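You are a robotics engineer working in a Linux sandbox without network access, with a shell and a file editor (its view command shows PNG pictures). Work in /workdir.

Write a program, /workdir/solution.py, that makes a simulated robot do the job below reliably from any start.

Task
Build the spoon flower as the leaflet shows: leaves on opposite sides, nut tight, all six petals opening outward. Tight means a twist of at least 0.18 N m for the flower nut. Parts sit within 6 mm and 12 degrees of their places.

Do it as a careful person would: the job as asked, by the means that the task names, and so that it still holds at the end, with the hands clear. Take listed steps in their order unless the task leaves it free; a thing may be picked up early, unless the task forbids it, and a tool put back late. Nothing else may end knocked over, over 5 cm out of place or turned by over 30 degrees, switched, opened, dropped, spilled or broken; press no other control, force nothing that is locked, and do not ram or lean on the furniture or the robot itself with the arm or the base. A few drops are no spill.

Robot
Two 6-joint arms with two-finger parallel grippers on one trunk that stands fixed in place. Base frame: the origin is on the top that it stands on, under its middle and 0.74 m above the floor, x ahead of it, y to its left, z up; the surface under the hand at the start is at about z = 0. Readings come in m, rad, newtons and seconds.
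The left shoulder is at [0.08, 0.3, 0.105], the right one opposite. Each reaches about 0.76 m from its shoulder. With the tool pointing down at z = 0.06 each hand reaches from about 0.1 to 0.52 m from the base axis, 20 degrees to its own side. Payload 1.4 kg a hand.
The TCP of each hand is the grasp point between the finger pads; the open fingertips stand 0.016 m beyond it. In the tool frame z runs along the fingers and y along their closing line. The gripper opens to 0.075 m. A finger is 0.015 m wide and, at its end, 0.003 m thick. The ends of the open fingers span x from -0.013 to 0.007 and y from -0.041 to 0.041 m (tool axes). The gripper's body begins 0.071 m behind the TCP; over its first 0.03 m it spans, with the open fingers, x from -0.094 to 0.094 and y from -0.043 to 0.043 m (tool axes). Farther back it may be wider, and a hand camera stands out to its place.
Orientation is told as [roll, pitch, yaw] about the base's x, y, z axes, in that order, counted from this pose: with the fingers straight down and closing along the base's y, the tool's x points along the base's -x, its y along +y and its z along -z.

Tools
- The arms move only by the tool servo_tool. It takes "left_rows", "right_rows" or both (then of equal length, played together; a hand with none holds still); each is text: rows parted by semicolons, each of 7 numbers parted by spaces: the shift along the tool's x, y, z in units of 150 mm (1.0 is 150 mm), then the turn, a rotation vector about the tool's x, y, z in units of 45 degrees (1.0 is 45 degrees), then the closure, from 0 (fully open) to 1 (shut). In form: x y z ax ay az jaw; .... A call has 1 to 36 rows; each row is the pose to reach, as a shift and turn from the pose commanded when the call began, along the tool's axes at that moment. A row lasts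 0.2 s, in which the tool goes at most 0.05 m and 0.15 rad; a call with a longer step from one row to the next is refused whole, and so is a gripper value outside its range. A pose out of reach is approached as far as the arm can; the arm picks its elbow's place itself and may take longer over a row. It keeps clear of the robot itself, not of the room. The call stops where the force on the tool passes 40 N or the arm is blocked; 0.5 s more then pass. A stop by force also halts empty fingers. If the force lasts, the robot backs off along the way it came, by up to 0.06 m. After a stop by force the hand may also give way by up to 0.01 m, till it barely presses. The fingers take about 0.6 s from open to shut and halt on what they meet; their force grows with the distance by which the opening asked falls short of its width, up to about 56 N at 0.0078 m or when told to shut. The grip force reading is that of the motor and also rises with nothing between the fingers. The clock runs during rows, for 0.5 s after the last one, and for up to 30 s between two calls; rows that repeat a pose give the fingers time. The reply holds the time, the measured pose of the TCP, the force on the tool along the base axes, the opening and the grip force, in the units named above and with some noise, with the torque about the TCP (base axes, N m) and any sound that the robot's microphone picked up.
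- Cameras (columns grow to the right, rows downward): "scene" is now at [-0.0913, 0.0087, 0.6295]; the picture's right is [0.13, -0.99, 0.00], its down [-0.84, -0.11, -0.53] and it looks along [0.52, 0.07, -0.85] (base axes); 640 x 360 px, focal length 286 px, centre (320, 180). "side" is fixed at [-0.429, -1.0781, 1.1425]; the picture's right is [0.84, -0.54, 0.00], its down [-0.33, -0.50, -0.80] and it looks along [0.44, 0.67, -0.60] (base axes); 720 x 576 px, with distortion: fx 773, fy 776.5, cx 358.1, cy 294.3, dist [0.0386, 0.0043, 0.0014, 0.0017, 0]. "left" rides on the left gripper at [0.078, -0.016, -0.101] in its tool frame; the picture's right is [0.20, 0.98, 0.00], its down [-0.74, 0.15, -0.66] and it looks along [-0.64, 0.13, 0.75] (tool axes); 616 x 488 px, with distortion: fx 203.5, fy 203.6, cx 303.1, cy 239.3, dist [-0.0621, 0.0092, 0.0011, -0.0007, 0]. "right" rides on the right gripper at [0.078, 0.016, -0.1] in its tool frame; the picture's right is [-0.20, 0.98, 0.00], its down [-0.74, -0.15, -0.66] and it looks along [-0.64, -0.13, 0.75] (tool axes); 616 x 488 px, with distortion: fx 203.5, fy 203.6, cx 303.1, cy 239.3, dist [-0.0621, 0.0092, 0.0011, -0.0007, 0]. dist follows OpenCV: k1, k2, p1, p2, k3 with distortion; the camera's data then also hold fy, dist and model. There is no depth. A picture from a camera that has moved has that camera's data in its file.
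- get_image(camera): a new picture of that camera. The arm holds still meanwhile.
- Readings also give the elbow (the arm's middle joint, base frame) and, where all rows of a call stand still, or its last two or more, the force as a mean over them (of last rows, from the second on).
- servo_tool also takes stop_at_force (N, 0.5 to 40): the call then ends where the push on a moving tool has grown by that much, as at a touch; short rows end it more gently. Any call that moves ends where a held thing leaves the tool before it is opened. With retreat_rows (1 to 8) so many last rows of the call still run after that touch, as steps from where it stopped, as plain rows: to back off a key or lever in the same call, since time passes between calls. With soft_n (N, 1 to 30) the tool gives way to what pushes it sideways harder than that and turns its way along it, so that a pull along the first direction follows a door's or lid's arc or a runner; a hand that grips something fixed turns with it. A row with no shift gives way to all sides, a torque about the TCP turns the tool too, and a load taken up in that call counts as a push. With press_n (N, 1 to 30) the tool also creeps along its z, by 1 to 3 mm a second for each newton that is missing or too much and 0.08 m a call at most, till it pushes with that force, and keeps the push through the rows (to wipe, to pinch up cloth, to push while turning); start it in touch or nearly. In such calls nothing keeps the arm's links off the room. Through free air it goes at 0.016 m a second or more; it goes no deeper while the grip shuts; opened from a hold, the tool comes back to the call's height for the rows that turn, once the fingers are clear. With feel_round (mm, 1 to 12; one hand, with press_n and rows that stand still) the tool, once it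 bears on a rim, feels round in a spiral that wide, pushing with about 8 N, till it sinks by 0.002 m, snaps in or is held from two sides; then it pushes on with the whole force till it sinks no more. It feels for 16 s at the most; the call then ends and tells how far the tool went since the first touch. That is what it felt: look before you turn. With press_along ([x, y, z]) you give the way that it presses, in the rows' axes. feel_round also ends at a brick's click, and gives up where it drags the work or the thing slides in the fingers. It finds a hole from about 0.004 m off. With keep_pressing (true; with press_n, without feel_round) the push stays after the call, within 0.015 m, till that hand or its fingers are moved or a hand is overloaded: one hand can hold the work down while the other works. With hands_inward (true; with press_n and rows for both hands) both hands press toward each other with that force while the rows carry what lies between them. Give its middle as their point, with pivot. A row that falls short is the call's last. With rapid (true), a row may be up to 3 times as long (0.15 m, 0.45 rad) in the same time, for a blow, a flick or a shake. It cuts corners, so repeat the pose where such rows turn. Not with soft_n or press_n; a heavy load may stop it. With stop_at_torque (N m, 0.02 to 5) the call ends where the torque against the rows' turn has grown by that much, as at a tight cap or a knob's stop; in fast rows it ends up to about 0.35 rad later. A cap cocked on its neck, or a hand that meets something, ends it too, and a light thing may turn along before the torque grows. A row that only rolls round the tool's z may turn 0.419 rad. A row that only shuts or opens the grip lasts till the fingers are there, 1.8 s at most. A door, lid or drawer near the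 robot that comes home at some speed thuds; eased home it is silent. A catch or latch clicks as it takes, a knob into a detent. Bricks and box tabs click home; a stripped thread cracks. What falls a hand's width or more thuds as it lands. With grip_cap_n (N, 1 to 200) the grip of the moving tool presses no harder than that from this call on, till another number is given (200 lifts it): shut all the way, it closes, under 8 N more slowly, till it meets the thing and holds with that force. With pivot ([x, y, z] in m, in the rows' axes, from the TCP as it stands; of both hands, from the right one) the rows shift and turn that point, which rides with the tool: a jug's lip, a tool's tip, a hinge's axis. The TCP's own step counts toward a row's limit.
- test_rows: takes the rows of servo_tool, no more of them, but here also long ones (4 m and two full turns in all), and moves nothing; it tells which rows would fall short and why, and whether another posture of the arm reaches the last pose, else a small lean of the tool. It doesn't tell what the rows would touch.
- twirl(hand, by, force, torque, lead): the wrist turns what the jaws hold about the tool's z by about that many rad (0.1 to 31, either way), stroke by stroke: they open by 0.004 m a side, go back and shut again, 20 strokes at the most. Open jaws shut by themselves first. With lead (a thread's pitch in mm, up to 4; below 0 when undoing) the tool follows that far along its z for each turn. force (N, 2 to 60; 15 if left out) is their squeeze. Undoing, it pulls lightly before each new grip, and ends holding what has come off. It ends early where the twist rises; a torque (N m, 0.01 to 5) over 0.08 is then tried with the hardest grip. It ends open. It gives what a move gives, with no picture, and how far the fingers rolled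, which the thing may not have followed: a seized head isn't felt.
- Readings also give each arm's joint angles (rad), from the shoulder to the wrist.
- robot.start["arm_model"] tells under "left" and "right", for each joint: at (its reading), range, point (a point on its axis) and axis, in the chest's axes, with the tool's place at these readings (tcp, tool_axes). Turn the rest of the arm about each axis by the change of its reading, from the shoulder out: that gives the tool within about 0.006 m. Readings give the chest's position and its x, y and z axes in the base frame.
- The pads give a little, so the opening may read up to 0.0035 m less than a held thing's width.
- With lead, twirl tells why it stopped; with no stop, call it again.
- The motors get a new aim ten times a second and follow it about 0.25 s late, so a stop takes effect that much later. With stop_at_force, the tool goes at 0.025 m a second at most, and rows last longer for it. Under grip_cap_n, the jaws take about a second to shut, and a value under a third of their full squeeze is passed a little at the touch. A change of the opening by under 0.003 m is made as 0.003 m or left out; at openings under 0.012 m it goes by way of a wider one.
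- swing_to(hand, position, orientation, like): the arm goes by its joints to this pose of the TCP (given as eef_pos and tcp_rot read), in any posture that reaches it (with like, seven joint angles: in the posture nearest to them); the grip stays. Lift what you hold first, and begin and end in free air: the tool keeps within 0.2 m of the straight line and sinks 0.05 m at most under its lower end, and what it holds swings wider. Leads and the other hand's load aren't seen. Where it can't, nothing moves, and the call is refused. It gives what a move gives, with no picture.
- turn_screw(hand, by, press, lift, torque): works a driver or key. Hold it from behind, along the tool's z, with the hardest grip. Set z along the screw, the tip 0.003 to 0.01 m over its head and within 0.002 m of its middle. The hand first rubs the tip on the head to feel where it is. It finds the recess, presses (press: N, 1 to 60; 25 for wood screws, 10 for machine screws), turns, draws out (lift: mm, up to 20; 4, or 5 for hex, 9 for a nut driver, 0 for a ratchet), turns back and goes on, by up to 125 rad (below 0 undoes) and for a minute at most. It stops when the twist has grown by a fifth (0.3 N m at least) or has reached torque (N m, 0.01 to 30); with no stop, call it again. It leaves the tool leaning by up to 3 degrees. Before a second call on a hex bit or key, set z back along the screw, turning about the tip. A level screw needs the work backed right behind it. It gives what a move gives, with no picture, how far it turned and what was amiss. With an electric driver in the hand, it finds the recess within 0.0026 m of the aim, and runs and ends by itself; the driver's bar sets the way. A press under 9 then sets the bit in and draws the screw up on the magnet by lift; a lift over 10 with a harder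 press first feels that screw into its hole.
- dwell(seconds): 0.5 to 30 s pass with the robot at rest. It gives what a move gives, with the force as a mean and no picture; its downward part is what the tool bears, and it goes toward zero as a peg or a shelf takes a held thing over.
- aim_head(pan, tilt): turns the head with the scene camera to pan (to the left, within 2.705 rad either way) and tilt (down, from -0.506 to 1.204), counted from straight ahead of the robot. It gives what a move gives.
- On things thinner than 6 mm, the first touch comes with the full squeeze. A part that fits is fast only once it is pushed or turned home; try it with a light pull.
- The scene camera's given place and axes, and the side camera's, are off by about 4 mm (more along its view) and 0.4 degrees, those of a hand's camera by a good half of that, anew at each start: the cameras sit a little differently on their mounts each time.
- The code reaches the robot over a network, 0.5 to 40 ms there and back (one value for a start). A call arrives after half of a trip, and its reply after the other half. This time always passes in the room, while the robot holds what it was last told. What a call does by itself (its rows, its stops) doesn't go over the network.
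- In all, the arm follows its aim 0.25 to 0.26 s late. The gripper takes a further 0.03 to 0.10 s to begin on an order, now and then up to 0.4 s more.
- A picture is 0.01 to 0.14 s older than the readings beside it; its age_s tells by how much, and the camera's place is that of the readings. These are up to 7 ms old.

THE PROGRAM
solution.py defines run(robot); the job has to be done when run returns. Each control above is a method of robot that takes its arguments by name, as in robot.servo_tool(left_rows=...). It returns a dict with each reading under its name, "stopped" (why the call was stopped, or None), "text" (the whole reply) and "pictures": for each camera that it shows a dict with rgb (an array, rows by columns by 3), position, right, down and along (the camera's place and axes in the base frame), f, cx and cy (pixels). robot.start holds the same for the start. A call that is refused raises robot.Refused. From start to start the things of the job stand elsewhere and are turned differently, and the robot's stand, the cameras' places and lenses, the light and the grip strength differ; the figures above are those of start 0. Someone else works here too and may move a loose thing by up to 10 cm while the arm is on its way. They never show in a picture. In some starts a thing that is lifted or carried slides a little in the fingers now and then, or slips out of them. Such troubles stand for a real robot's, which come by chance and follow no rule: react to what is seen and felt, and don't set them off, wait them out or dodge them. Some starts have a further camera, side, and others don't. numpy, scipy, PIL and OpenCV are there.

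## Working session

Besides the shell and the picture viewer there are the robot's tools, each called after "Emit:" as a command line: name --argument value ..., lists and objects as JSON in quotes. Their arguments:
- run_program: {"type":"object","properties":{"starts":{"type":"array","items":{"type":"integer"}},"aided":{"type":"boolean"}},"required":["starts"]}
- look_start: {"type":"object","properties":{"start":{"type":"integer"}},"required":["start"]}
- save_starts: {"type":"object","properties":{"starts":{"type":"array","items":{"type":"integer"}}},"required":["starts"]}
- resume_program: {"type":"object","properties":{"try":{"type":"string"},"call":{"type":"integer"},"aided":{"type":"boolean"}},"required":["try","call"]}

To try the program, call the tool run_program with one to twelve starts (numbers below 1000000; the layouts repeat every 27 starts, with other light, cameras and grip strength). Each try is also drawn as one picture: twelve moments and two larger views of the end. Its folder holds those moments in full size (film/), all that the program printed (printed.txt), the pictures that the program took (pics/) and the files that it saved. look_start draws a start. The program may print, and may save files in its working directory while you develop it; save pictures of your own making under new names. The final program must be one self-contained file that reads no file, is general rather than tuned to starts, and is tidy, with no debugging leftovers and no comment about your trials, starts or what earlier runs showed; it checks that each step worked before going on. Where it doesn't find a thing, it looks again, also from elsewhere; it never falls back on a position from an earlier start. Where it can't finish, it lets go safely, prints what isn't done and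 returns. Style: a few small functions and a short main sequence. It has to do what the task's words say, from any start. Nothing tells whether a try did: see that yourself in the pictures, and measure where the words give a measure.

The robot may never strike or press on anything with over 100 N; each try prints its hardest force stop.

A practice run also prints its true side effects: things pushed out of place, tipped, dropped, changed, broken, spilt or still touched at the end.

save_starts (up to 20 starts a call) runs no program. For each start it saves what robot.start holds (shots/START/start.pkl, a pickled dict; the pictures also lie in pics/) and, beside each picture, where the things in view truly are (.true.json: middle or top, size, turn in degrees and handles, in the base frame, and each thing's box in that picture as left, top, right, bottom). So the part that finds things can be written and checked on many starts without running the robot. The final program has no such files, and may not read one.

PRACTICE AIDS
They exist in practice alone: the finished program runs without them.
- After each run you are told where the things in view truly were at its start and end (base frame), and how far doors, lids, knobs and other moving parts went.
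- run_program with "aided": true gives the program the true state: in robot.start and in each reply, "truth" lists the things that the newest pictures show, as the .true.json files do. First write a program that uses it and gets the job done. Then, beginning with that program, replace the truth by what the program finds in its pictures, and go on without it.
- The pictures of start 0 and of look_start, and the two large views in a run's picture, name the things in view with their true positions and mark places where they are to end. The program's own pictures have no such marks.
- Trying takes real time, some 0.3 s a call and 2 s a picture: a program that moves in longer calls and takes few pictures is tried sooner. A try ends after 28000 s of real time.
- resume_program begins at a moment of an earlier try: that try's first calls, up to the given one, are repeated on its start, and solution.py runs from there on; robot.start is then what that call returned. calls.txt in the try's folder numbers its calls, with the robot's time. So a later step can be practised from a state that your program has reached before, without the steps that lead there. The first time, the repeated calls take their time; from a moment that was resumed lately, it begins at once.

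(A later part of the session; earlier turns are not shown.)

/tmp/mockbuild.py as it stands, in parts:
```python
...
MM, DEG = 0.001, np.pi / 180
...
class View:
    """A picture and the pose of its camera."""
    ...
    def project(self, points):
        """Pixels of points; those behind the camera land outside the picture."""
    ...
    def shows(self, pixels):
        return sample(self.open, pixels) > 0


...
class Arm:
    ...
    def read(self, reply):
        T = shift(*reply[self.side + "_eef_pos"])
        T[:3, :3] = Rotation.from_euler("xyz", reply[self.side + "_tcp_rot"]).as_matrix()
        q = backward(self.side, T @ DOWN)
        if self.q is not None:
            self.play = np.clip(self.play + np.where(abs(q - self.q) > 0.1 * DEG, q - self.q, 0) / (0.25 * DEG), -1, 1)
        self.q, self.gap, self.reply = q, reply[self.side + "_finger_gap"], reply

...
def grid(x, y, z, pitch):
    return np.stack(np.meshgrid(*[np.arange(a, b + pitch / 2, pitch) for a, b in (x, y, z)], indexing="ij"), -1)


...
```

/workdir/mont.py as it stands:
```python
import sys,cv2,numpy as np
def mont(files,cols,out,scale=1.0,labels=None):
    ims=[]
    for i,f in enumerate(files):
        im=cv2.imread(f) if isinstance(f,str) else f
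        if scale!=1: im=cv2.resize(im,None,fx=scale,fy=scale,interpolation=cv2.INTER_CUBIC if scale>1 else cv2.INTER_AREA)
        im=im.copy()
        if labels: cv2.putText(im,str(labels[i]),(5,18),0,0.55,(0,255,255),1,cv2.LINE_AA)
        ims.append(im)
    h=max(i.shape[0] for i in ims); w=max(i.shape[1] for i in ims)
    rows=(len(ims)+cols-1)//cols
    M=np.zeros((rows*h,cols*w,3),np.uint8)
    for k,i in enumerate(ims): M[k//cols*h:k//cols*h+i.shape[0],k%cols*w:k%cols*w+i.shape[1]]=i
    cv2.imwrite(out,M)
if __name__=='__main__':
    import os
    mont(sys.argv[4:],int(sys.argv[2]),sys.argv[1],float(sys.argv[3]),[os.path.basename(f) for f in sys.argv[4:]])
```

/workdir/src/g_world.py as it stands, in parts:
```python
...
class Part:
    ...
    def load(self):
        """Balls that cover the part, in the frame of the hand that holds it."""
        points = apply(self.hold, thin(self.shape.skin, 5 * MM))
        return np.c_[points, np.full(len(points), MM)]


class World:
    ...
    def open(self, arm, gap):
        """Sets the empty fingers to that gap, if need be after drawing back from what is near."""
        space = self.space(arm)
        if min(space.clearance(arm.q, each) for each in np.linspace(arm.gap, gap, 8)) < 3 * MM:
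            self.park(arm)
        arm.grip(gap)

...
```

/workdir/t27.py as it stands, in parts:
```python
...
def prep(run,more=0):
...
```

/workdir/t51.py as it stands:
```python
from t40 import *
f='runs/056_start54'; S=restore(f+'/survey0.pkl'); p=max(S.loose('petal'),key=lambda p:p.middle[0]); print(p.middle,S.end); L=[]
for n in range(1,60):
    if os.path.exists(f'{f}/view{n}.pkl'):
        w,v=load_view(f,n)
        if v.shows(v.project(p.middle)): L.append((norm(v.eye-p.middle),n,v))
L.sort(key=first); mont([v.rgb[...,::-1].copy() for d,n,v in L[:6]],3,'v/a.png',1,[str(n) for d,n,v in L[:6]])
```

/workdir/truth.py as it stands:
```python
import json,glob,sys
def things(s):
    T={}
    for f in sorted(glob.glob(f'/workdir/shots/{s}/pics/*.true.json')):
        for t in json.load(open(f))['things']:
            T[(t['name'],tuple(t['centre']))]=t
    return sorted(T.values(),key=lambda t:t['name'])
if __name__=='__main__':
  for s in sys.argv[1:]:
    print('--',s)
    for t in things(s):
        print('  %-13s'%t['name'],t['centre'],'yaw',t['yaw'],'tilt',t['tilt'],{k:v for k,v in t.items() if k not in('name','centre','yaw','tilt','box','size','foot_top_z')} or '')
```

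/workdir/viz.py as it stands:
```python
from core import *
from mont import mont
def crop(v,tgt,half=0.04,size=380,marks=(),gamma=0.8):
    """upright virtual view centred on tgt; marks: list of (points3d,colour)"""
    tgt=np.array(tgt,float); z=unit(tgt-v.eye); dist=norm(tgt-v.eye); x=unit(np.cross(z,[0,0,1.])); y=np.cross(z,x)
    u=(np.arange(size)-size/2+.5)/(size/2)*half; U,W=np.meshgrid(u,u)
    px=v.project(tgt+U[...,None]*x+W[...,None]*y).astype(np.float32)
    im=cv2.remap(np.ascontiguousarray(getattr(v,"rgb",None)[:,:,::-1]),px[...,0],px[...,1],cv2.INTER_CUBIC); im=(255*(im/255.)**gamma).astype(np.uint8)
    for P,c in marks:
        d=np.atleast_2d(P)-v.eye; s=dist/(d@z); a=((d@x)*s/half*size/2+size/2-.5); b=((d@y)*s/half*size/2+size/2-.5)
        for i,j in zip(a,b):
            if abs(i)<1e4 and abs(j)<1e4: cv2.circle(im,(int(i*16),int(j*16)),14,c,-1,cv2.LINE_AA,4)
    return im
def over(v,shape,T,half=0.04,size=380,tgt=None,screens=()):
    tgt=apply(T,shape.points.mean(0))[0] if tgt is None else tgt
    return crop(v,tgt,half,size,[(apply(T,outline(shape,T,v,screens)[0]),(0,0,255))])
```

View /workdir/v/a.png

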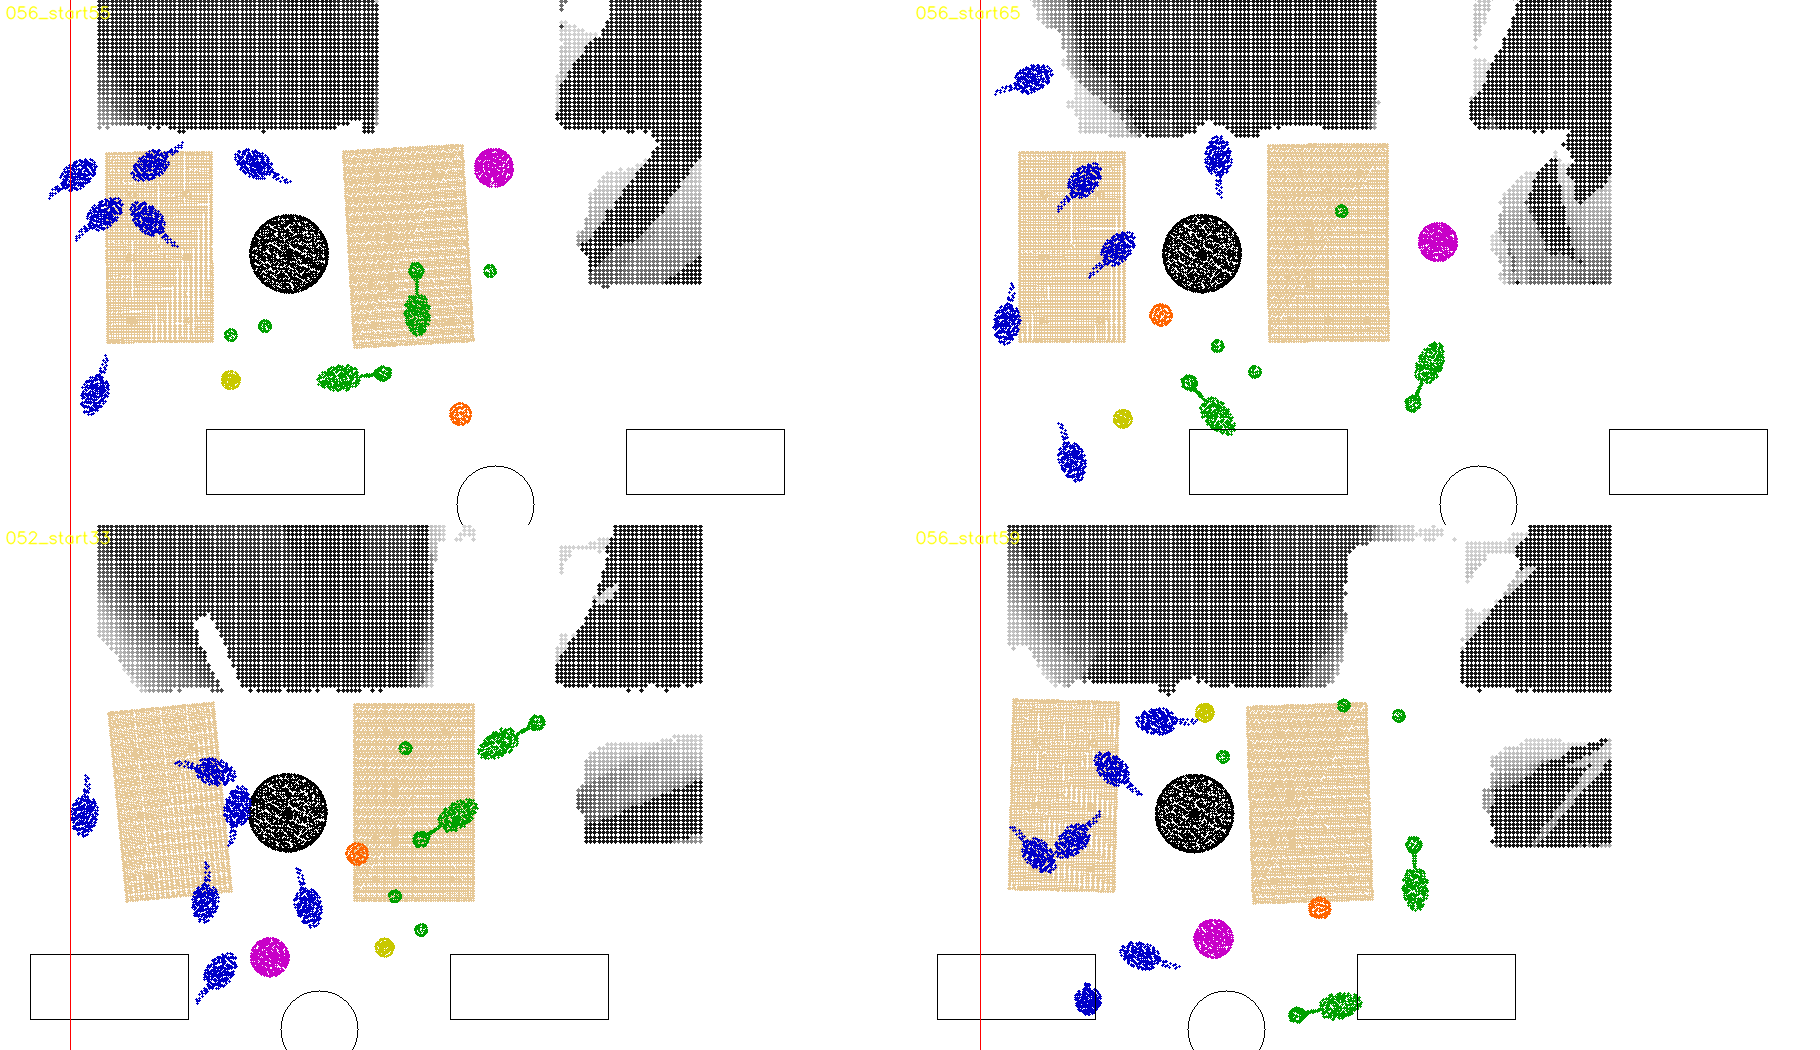

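View /workdir/v/b.png

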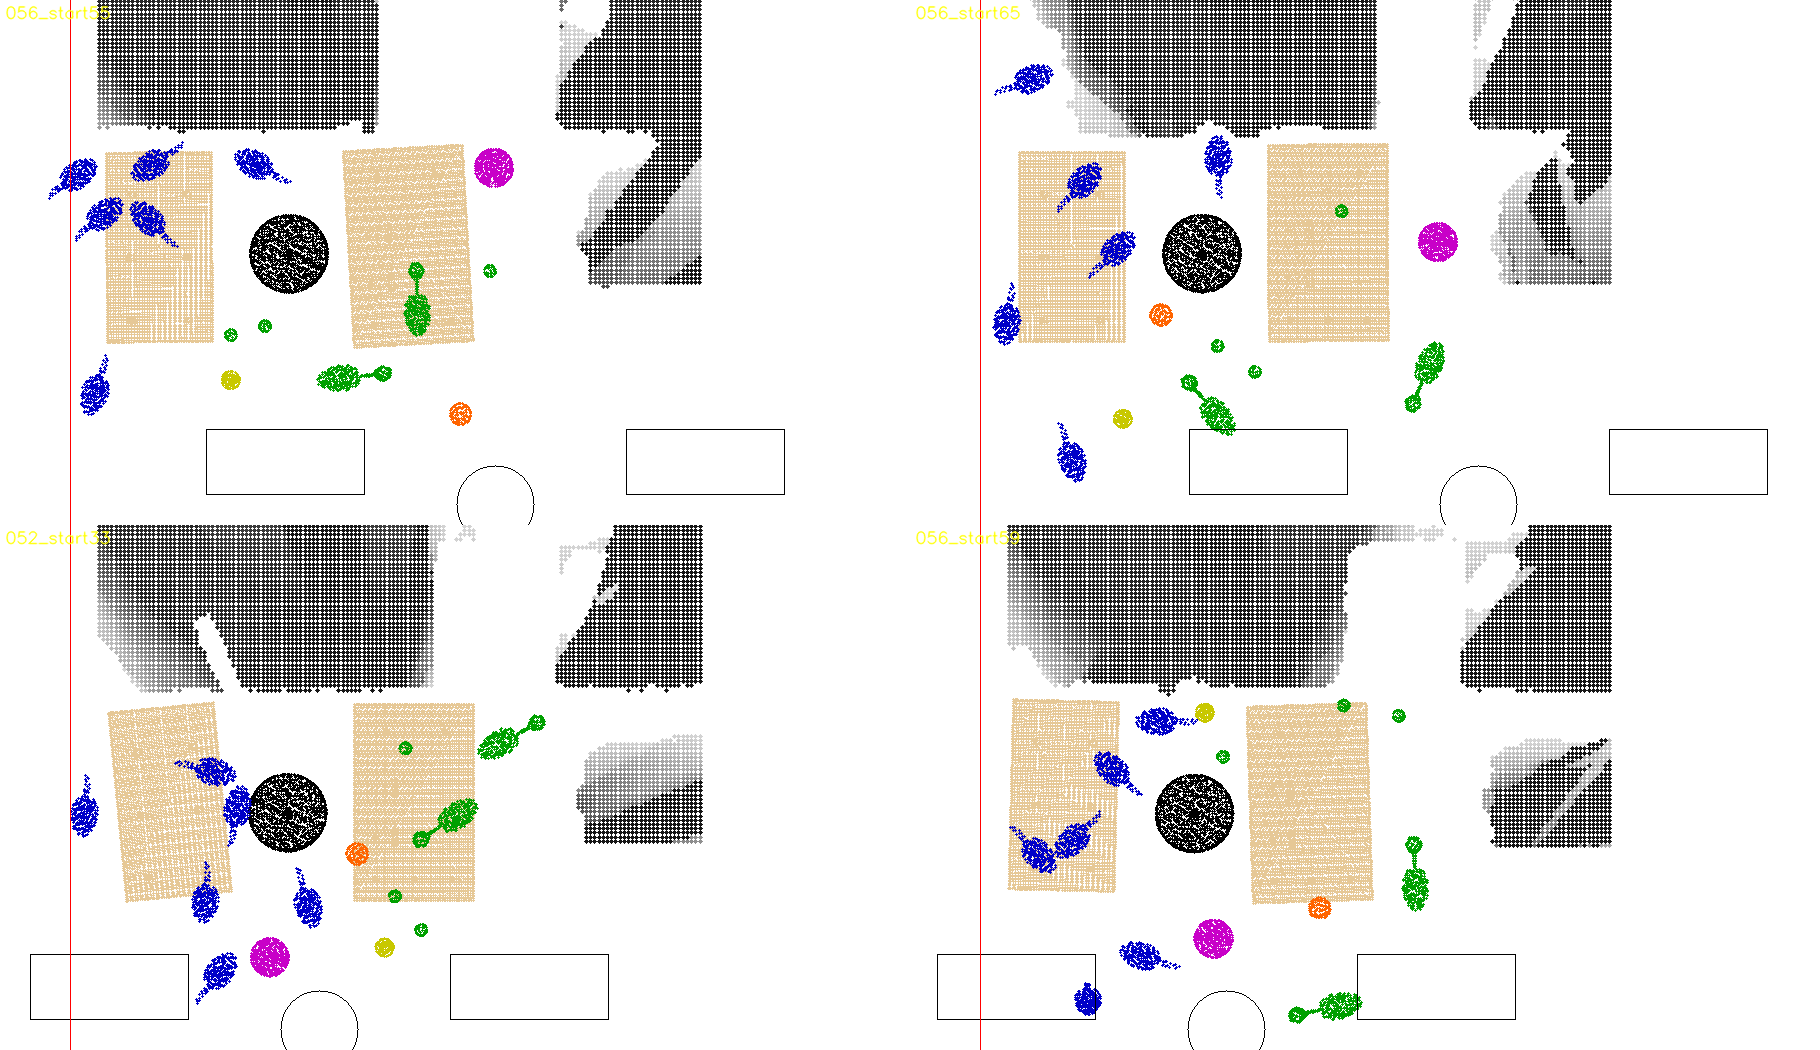

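```bash
cd /workdir && export OMP_NUM_THREADS=1; sed -i 's/for n in range(1,60):/for n in range(5,60):/' t51.py; timeout 200 python3 t51.py; grep -n "stop" dev2.py | cut -c1-220
```

```text
[0.58 0.4  0.  ] 0.4040000000000005
21:            elif r.get('stopped') or any('out of reach' in key for key in r):
22:                log('STOP',k,r.get('stopped'),{key:r[key] for key in r if 'reach' in key or 'force' in key or 'torque' in key},[x.q/DEG for x in WORLD[0].arms] if WORLD else '')
23:                pickle.dump((a,{key:r[key] for key in r if key!='pictures'},[x.command for x in WORLD[0].arms] if WORLD else None),open(f'stop{NCALL[0]}.pkl','wb'))
```

View /workdir/v/a.png

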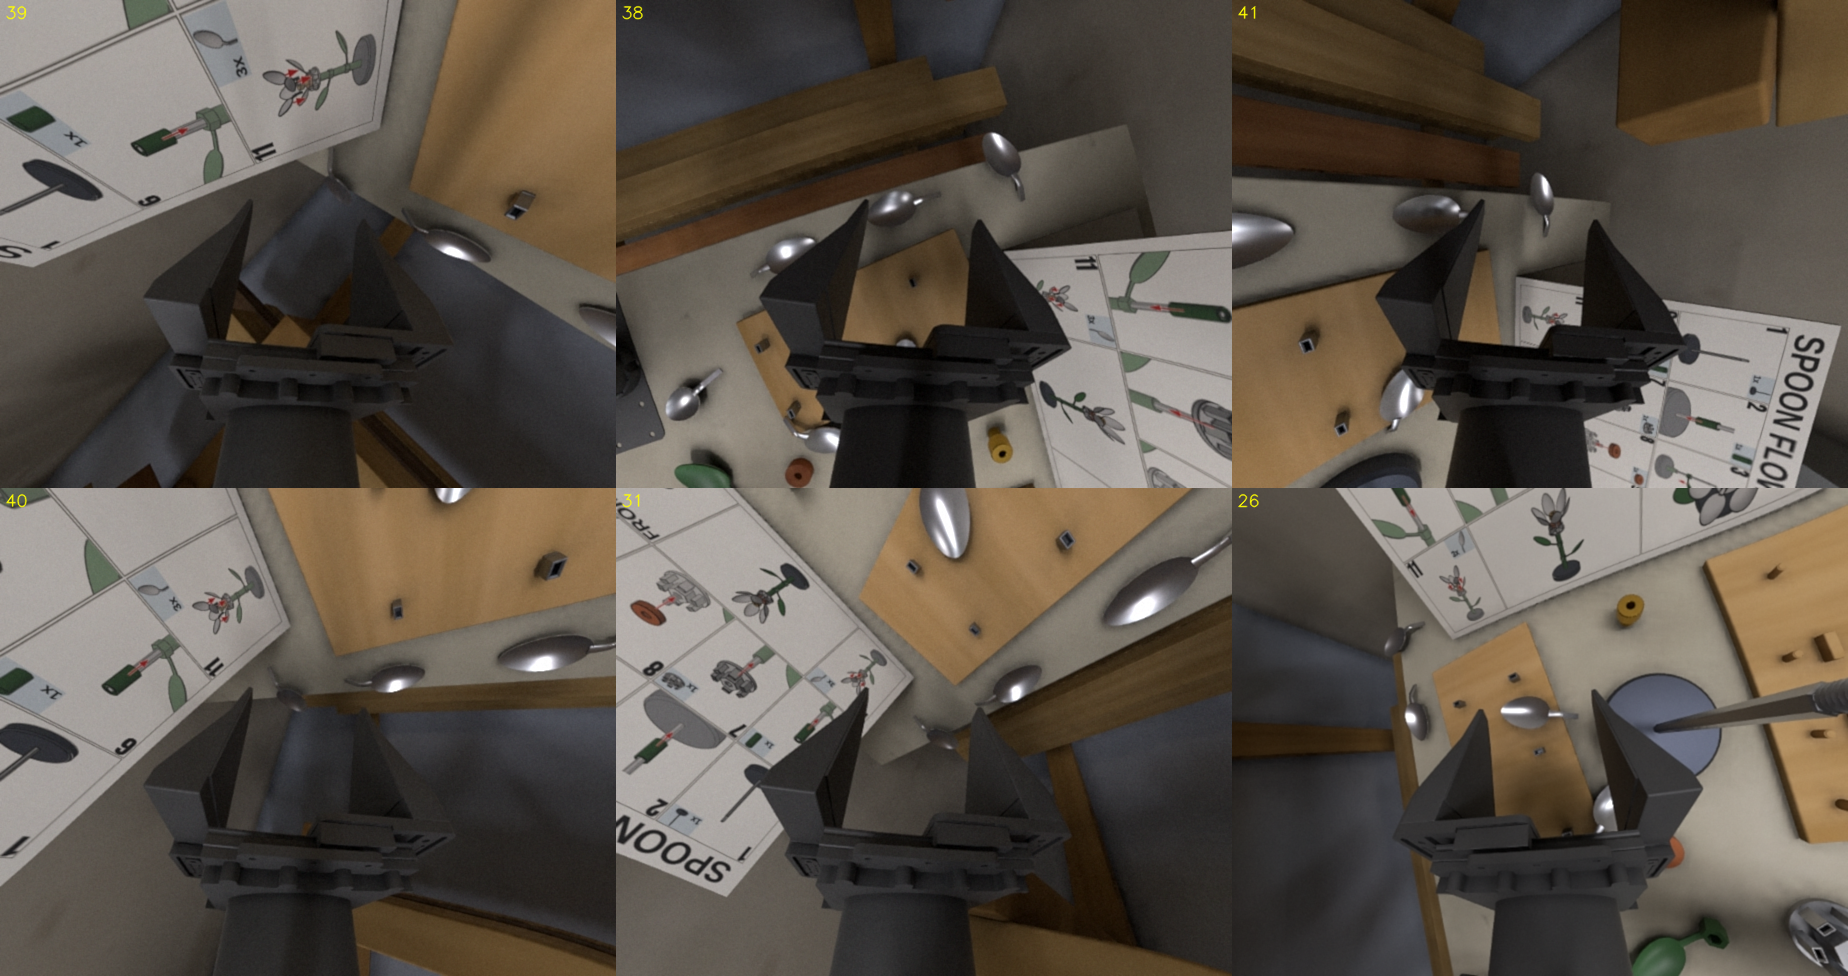

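```bash
cd /workdir && export OMP_NUM_THREADS=1; cat > t52.py <<'EOF'
from t27 import *
w,V=prep('056_start54'); V=[v for v in V if v.arm is w.left]; e=w.end
P=grid((-0.1,0.8),(e+0.06,e+0.2),(-0.1,0.3),0.03).reshape(-1,3)
V.sort(key=lambda v:-v.shows(v.project(P)).mean()); print([(v.n,(v.eye/MM).round()) for v in V[:6]]); out=[]
import sys
B=eval(sys.argv[1])
for v in V[:6]:
    im=np.clip(v.rgb[...,::-1]*1.7,0,255).astype(np.uint8).copy()
    for (x,y,z),c in zip(B,[(0,255,0),(0,0,255),(255,0,0),(255,255,0),(255,0,255),(0,255,255)]):
        C=np.array([(a,e+b,d) for a in x for b in y for d in z])
        for i in range(8):
            for j in range(i):
                if bin(i^j).count('1')==1:
                    L=np.linspace(C[i],C[j],150); px=v.project(L); 
                    for q in px[v.shows(px)]: cv2.circle(im,tuple(q.astype(int).tolist()),0,c,-1)
    out.append(im)
mont(out,3,'v/a.png',1,[str(v.n) for v in V[:6]])
EOF
timeout 400 python3 t52.py "[((-0.3,0.57),(0.055,0.2),(0.21,0.26)),((-0.3,0.57),(0.055,0.2),(-0.15,-0.1))]"
```

```text
[(33, array([251., 302., 222.])), (18, array([136., 181., 301.])), (31, array([394., 265., 238.])), (30, array([241., 156., 172.])), (24, array([198., 109., 303.])), (32, array([ 77., 160., 221.]))]
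```

View /workdir/v/a.png

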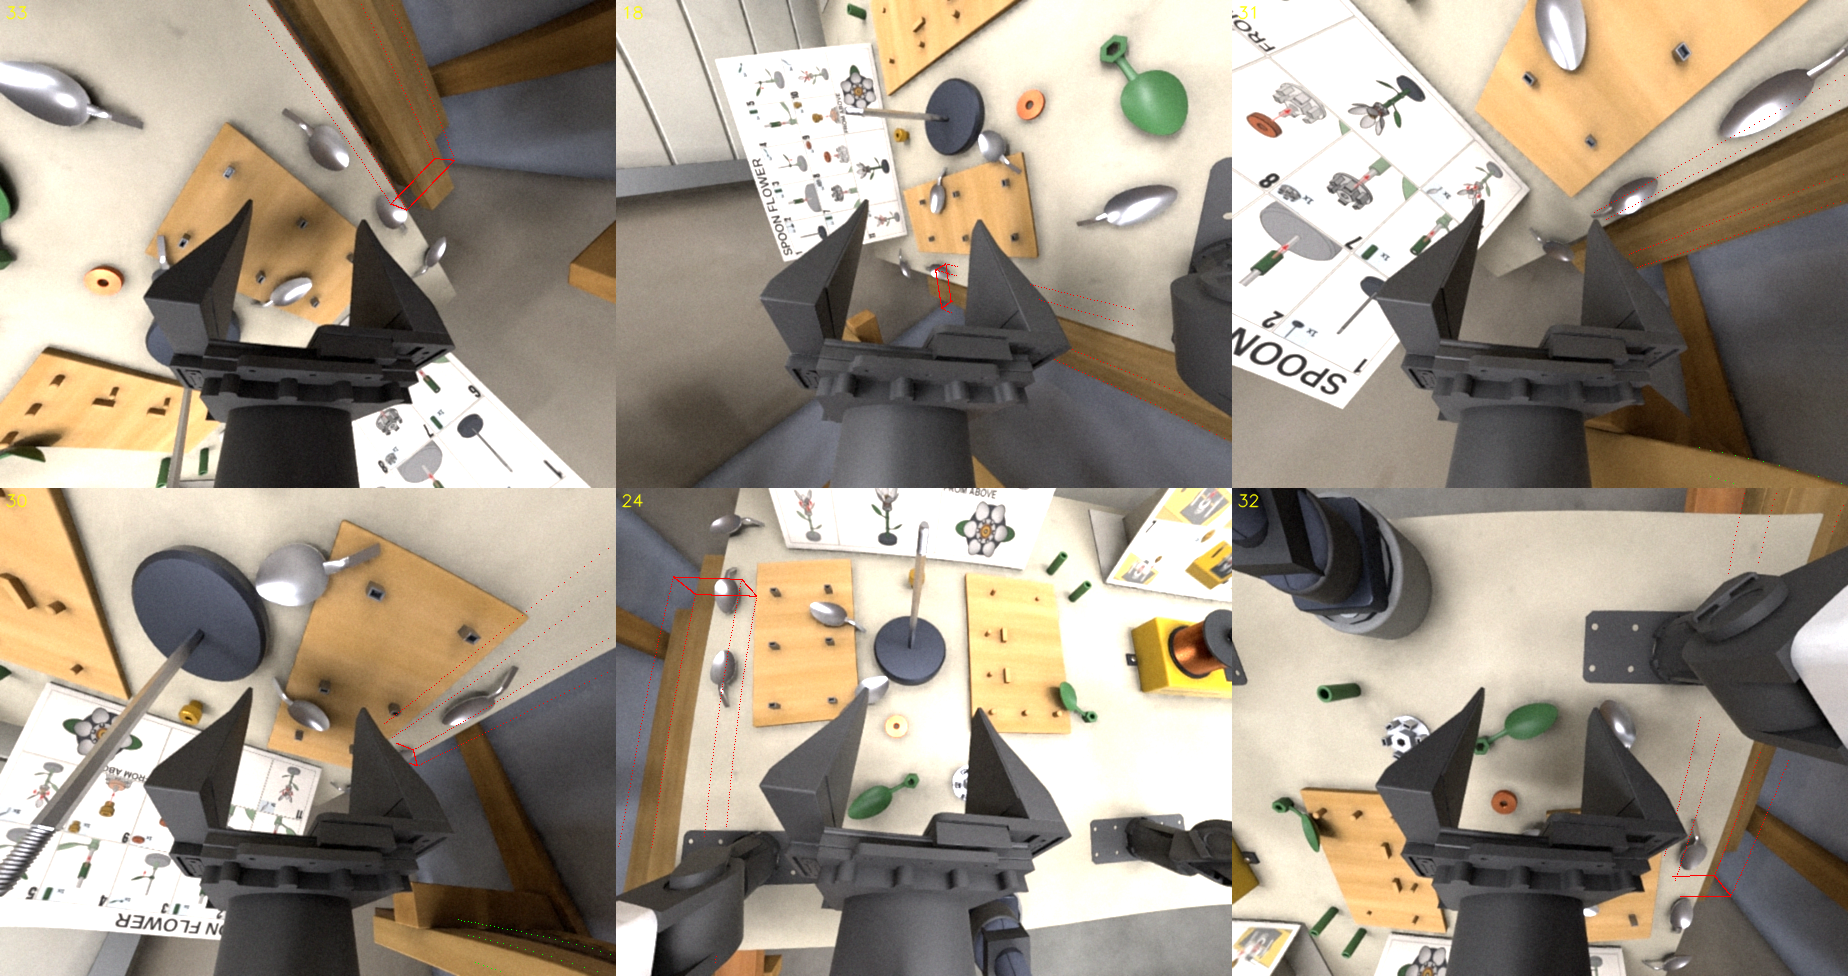

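```bash
cd /workdir && export OMP_NUM_THREADS=1; ls shots | tr '\n' ' '; ls shots/0 shots/0/pics; cat > t53.py <<'EOF'
from show import *
from truth import things
out=[]; names=[]; B=eval(sys.argv[1]); cam=sys.argv[2]
for s in map(int,sys.argv[3:]):
    S=pickle.load(open(f'shots/{s}/start.pkl','rb'))
    if cam not in S['pictures']: continue
    p=S['pictures'][cam]; v=View(p,None,np.array([[0,0,-9,0.]])); st=[t for t in things(s) if t['name']=='flower stand'][0]['centre']; e=st[1]+0.305
    k=2; im=cv2.resize(np.clip(p['rgb'][...,::-1]*1.5,0,255).astype(np.uint8),None,fx=k,fy=k,interpolation=cv2.INTER_CUBIC)
    for (x,y,z),c in zip(B,[(0,255,0),(0,0,255),(255,0,0),(255,255,0),(255,0,255),(0,255,255)]):
        C=np.array([(a+st[0]-0.38,e+b,d) for a in x for b in y for d in z])
        for i in range(8):
            for j in range(i):
                if bin(i^j).count('1')==1:
                    L=np.linspace(C[i],C[j],150); px=v.project(L); 
                    for q in px[v.shows(px)]: cv2.circle(im,tuple(((q+.5)*k).astype(int).tolist()),1,c,-1)
    out.append(im[:600,:900]); names.append(f'{s} x{st[0]:.2f} end{e:.2f}')
mont(out[:4],2,'v/a.png',1,names)
EOF
timeout 400 python3 t53.py "[((-0.3,0.57),(0.055,0.3),(0.21,0.26)),((-0.3,0.57),(0.055,0.3),(-0.25,-0.2))]" side 0 1 2 3 4 5 6 7 8 9 11
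```

```text
0 1 10 11 12 13 14 15 16 17 18 19 2 20 21 22 23 24 25 26 3 4 5 6 7 8 9 shots/0:
pics
start.pkl

shots/0/pics:
000_left.json
000_left.png
000_left.true.json
000_right.json
000_right.png
000_right.true.json
000_scene.json
000_scene.png
000_scene.true.json
000_side.json
000_side.png
000_side.true.jsonTraceback (most recent call last):
  File "/workdir/t53.py", line 7, in <module>
    p=S['pictures'][cam]; v=View(p,None,np.array([[0,0,-9,0.]])); st=[t for t in things(s) if t['name']=='flower stand'][0]['centre']; e=st[1]+0.305
                                                                     ~~~~~~~~~~~~~~~~~~~~~~~~~~~~~~~~~~~~~~~~~~~~~~~~~~~^^^
IndexError: list index out of range
```

View /workdir/v/a.png

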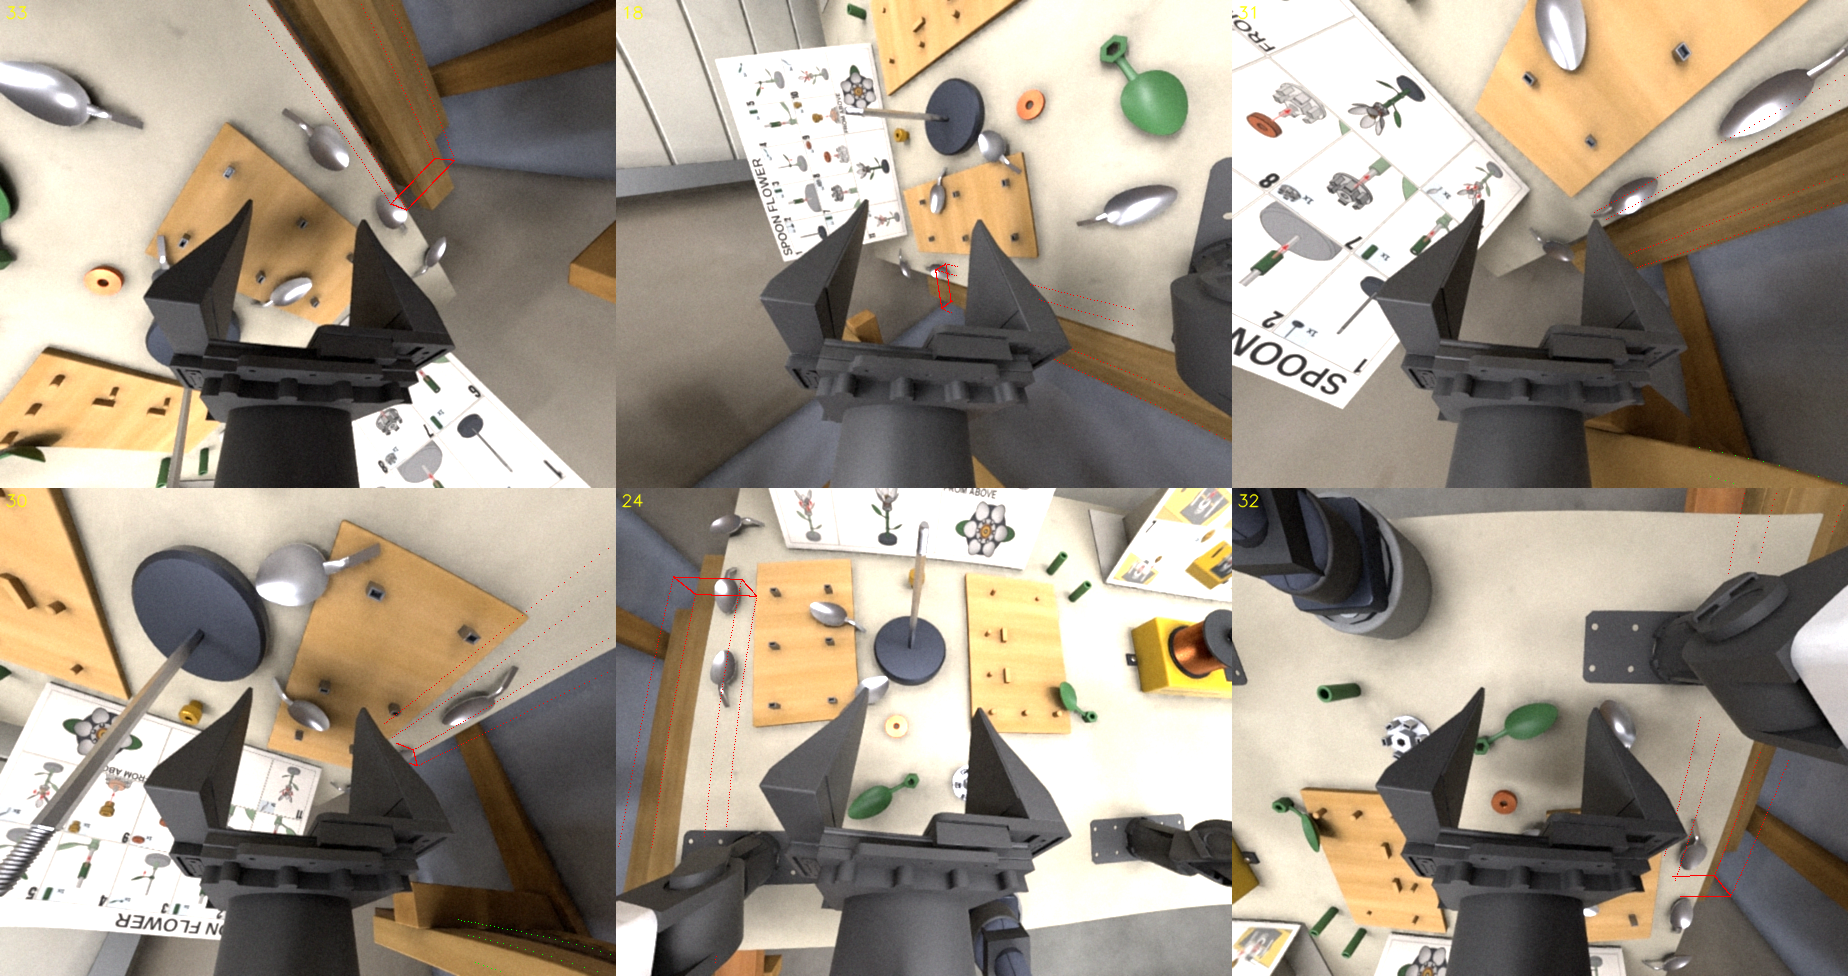

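```bash
cd /workdir && export OMP_NUM_THREADS=1; python3 - <<'EOF'
s=open('t53.py').read()
s=s.replace("st=[t for t in things(s) if t['name']=='flower stand'][0]['centre']; e=st[1]+0.305","F=[f for f in glob.glob('runs/05[026]_start*/survey0.pkl') if int(f.split('start')[1].split('/')[0])%27==s]\n    if not F: continue\n    st=pickle.load(open(F[0],'rb'))['parts'][0][1][:3,3]; e=st[1]+0.305")
open('t53.py','w').write(s)
EOF
timeout 400 python3 t53.py "[((-0.3,0.57),(0.055,0.3),(0.21,0.26)),((-0.3,0.57),(0.055,0.3),(-0.25,-0.2))]" side 0 1 2 3 4 5 6 7 8 9 11 && echo ok
```

```text
ok
```

View /workdir/v/a.png

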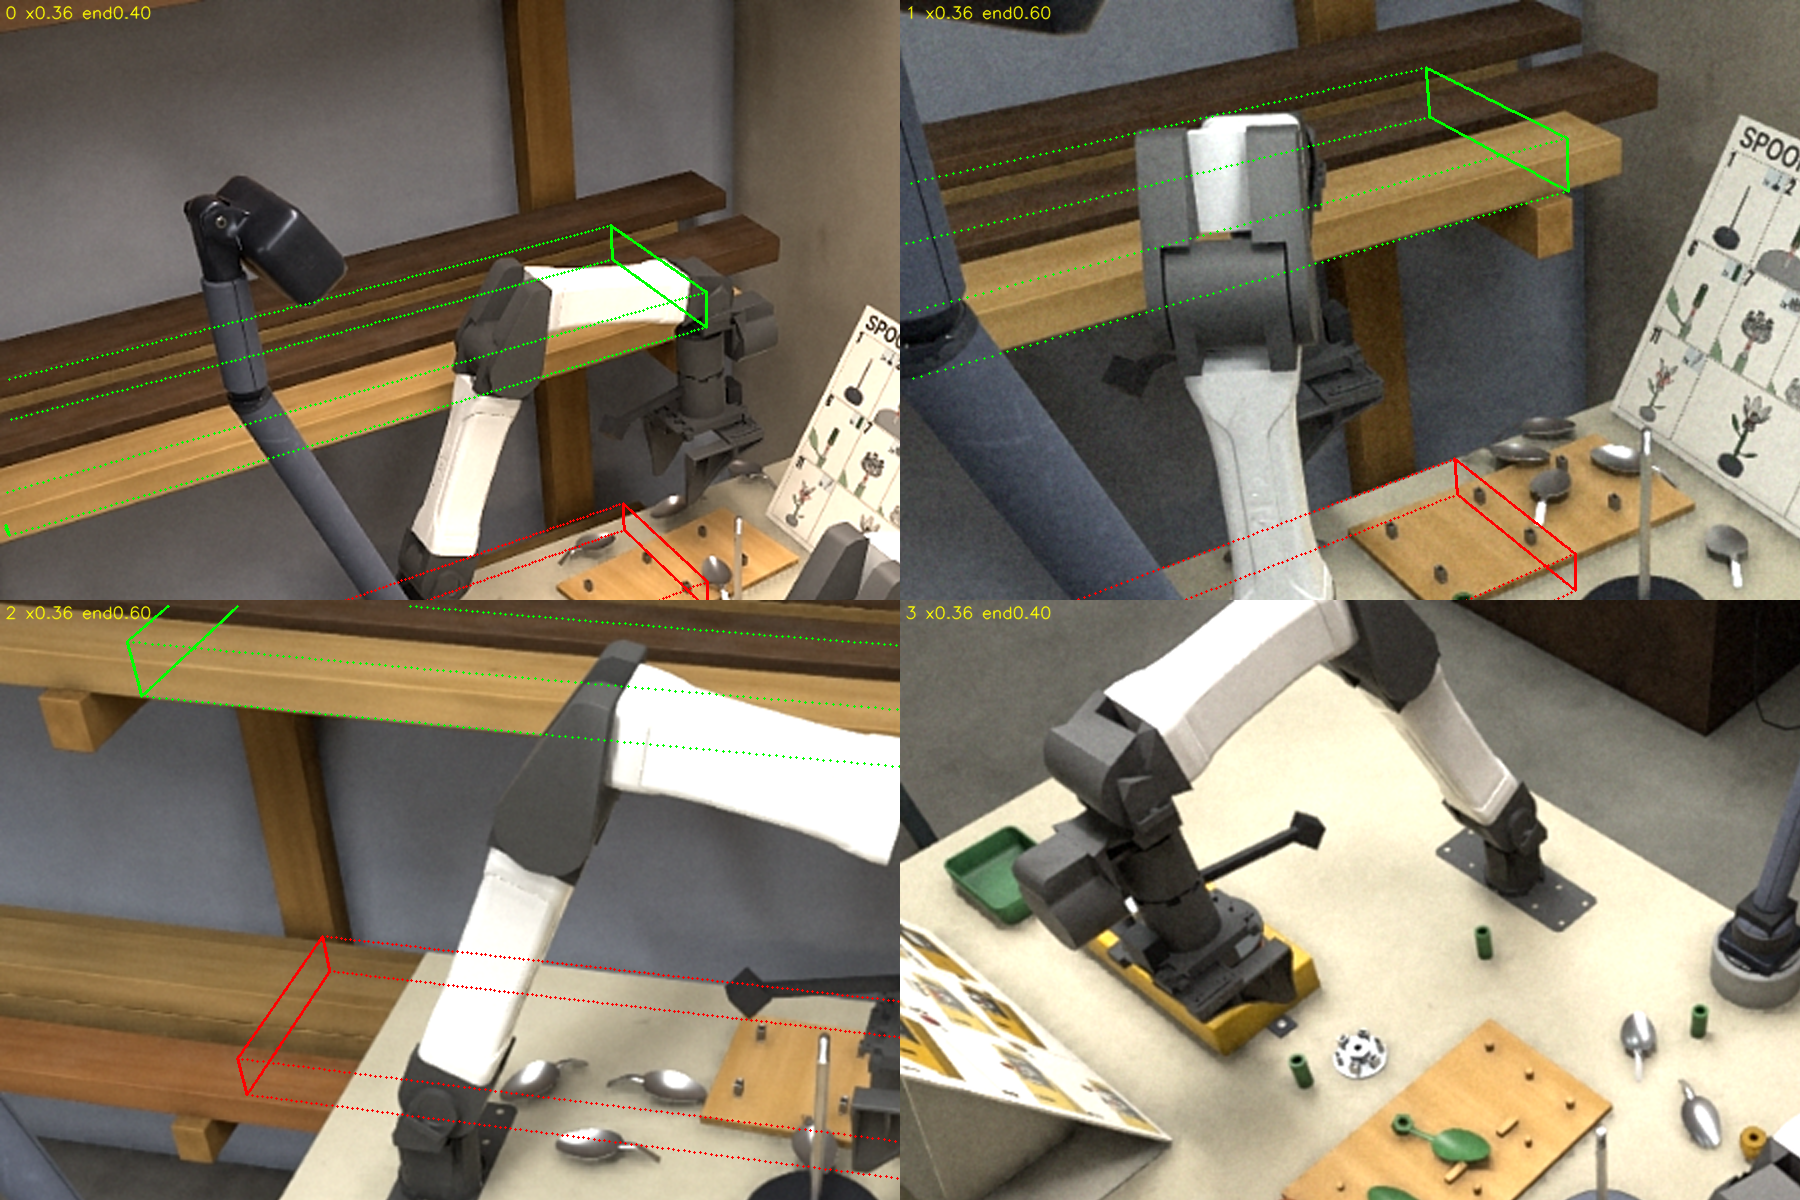

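```bash
cd /workdir && export OMP_NUM_THREADS=1; cat > t53.py <<'EOF'
from show import *
out=[]; names=[]; B=eval(sys.argv[1])
for s in range(27):
    S=pickle.load(open(f'shots/{s}/start.pkl','rb')); F=[f for f in glob.glob('runs/05[026]_start*/survey0.pkl') if int(f.split('start')[1].split('/')[0])%27==s]
    if not F: continue
    D=pickle.load(open(F[0],'rb')); st=D['parts'][0][1][:3,3]; e=st[1]+0.305; print(s,st.round(3),round(D['end']-e,3))
    for cam in 'side','scene':
        if cam not in S['pictures']: continue
        p=S['pictures'][cam]; v=View(p,None,np.array([[0,0,-9,0.]])); c0=v.project(np.array([[st[0]+0.16,e+0.04,0.19]]))
        if not v.shows(c0)[0]: continue
        k=3; im=cv2.resize(np.clip(p['rgb'][...,::-1]*1.7,0,255).astype(np.uint8),None,fx=k,fy=k,interpolation=cv2.INTER_CUBIC)
        for (x,y,z),c in zip(B,[(0,255,0),(0,0,255)]):
            C=np.array([(a+st[0],e+b,d) for a in x for b in y for d in z])
            for i in range(8):
                for j in range(i):
                    if bin(i^j).count('1')==1:
                        px=v.project(np.linspace(C[i],C[j],40))
                        for q in px[v.shows(px)]: cv2.circle(im,tuple(((q+.5)*k).astype(int).tolist()),0,c,-1)
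        out.append(cv2.getRectSubPix(im,(300,260),tuple((c0[0]*k).tolist()))); names.append(f'{s} {cam}')
mont(out[:15],5,'v/a.png',1,names)
EOF
timeout 400 python3 t53.py "[((0.135,0.18),(0.025,0.1),(0.165,0.21))]" && echo ok
```

```text
0 [0.36 0.1  0.  ] 0.004
1 [0.36 0.29 0.  ] -0.0
2 [ 0.36  0.29 -0.  ] 0.009
3 [0.36 0.1  0.  ] 0.016
4 [0.36 0.29 0.  ] 0.012
5 [0.31 0.05 0.  ] 0.001
6 [0.31 0.04 0.  ] 0.006
7 [0.36 0.5  0.  ] 0.018
8 [ 0.36  0.19 -0.  ] 0.005
9 [0.36 0.1  0.  ] 0.02
11 [ 0.36  0.4  -0.  ] 0.004
13 [ 0.36  0.1  -0.  ] 0.011
17 [0.36 0.04 0.  ] 0.014
19 [ 0.36  0.04 -0.  ] 0.011
21 [0.36 0.39 0.  ] 0.013
22 [0.36 0.49 0.  ] 0.004
24 [0.31 0.04 0.  ] 0.01
25 [ 0.36  0.09 -0.  ] 0.013
ok
```

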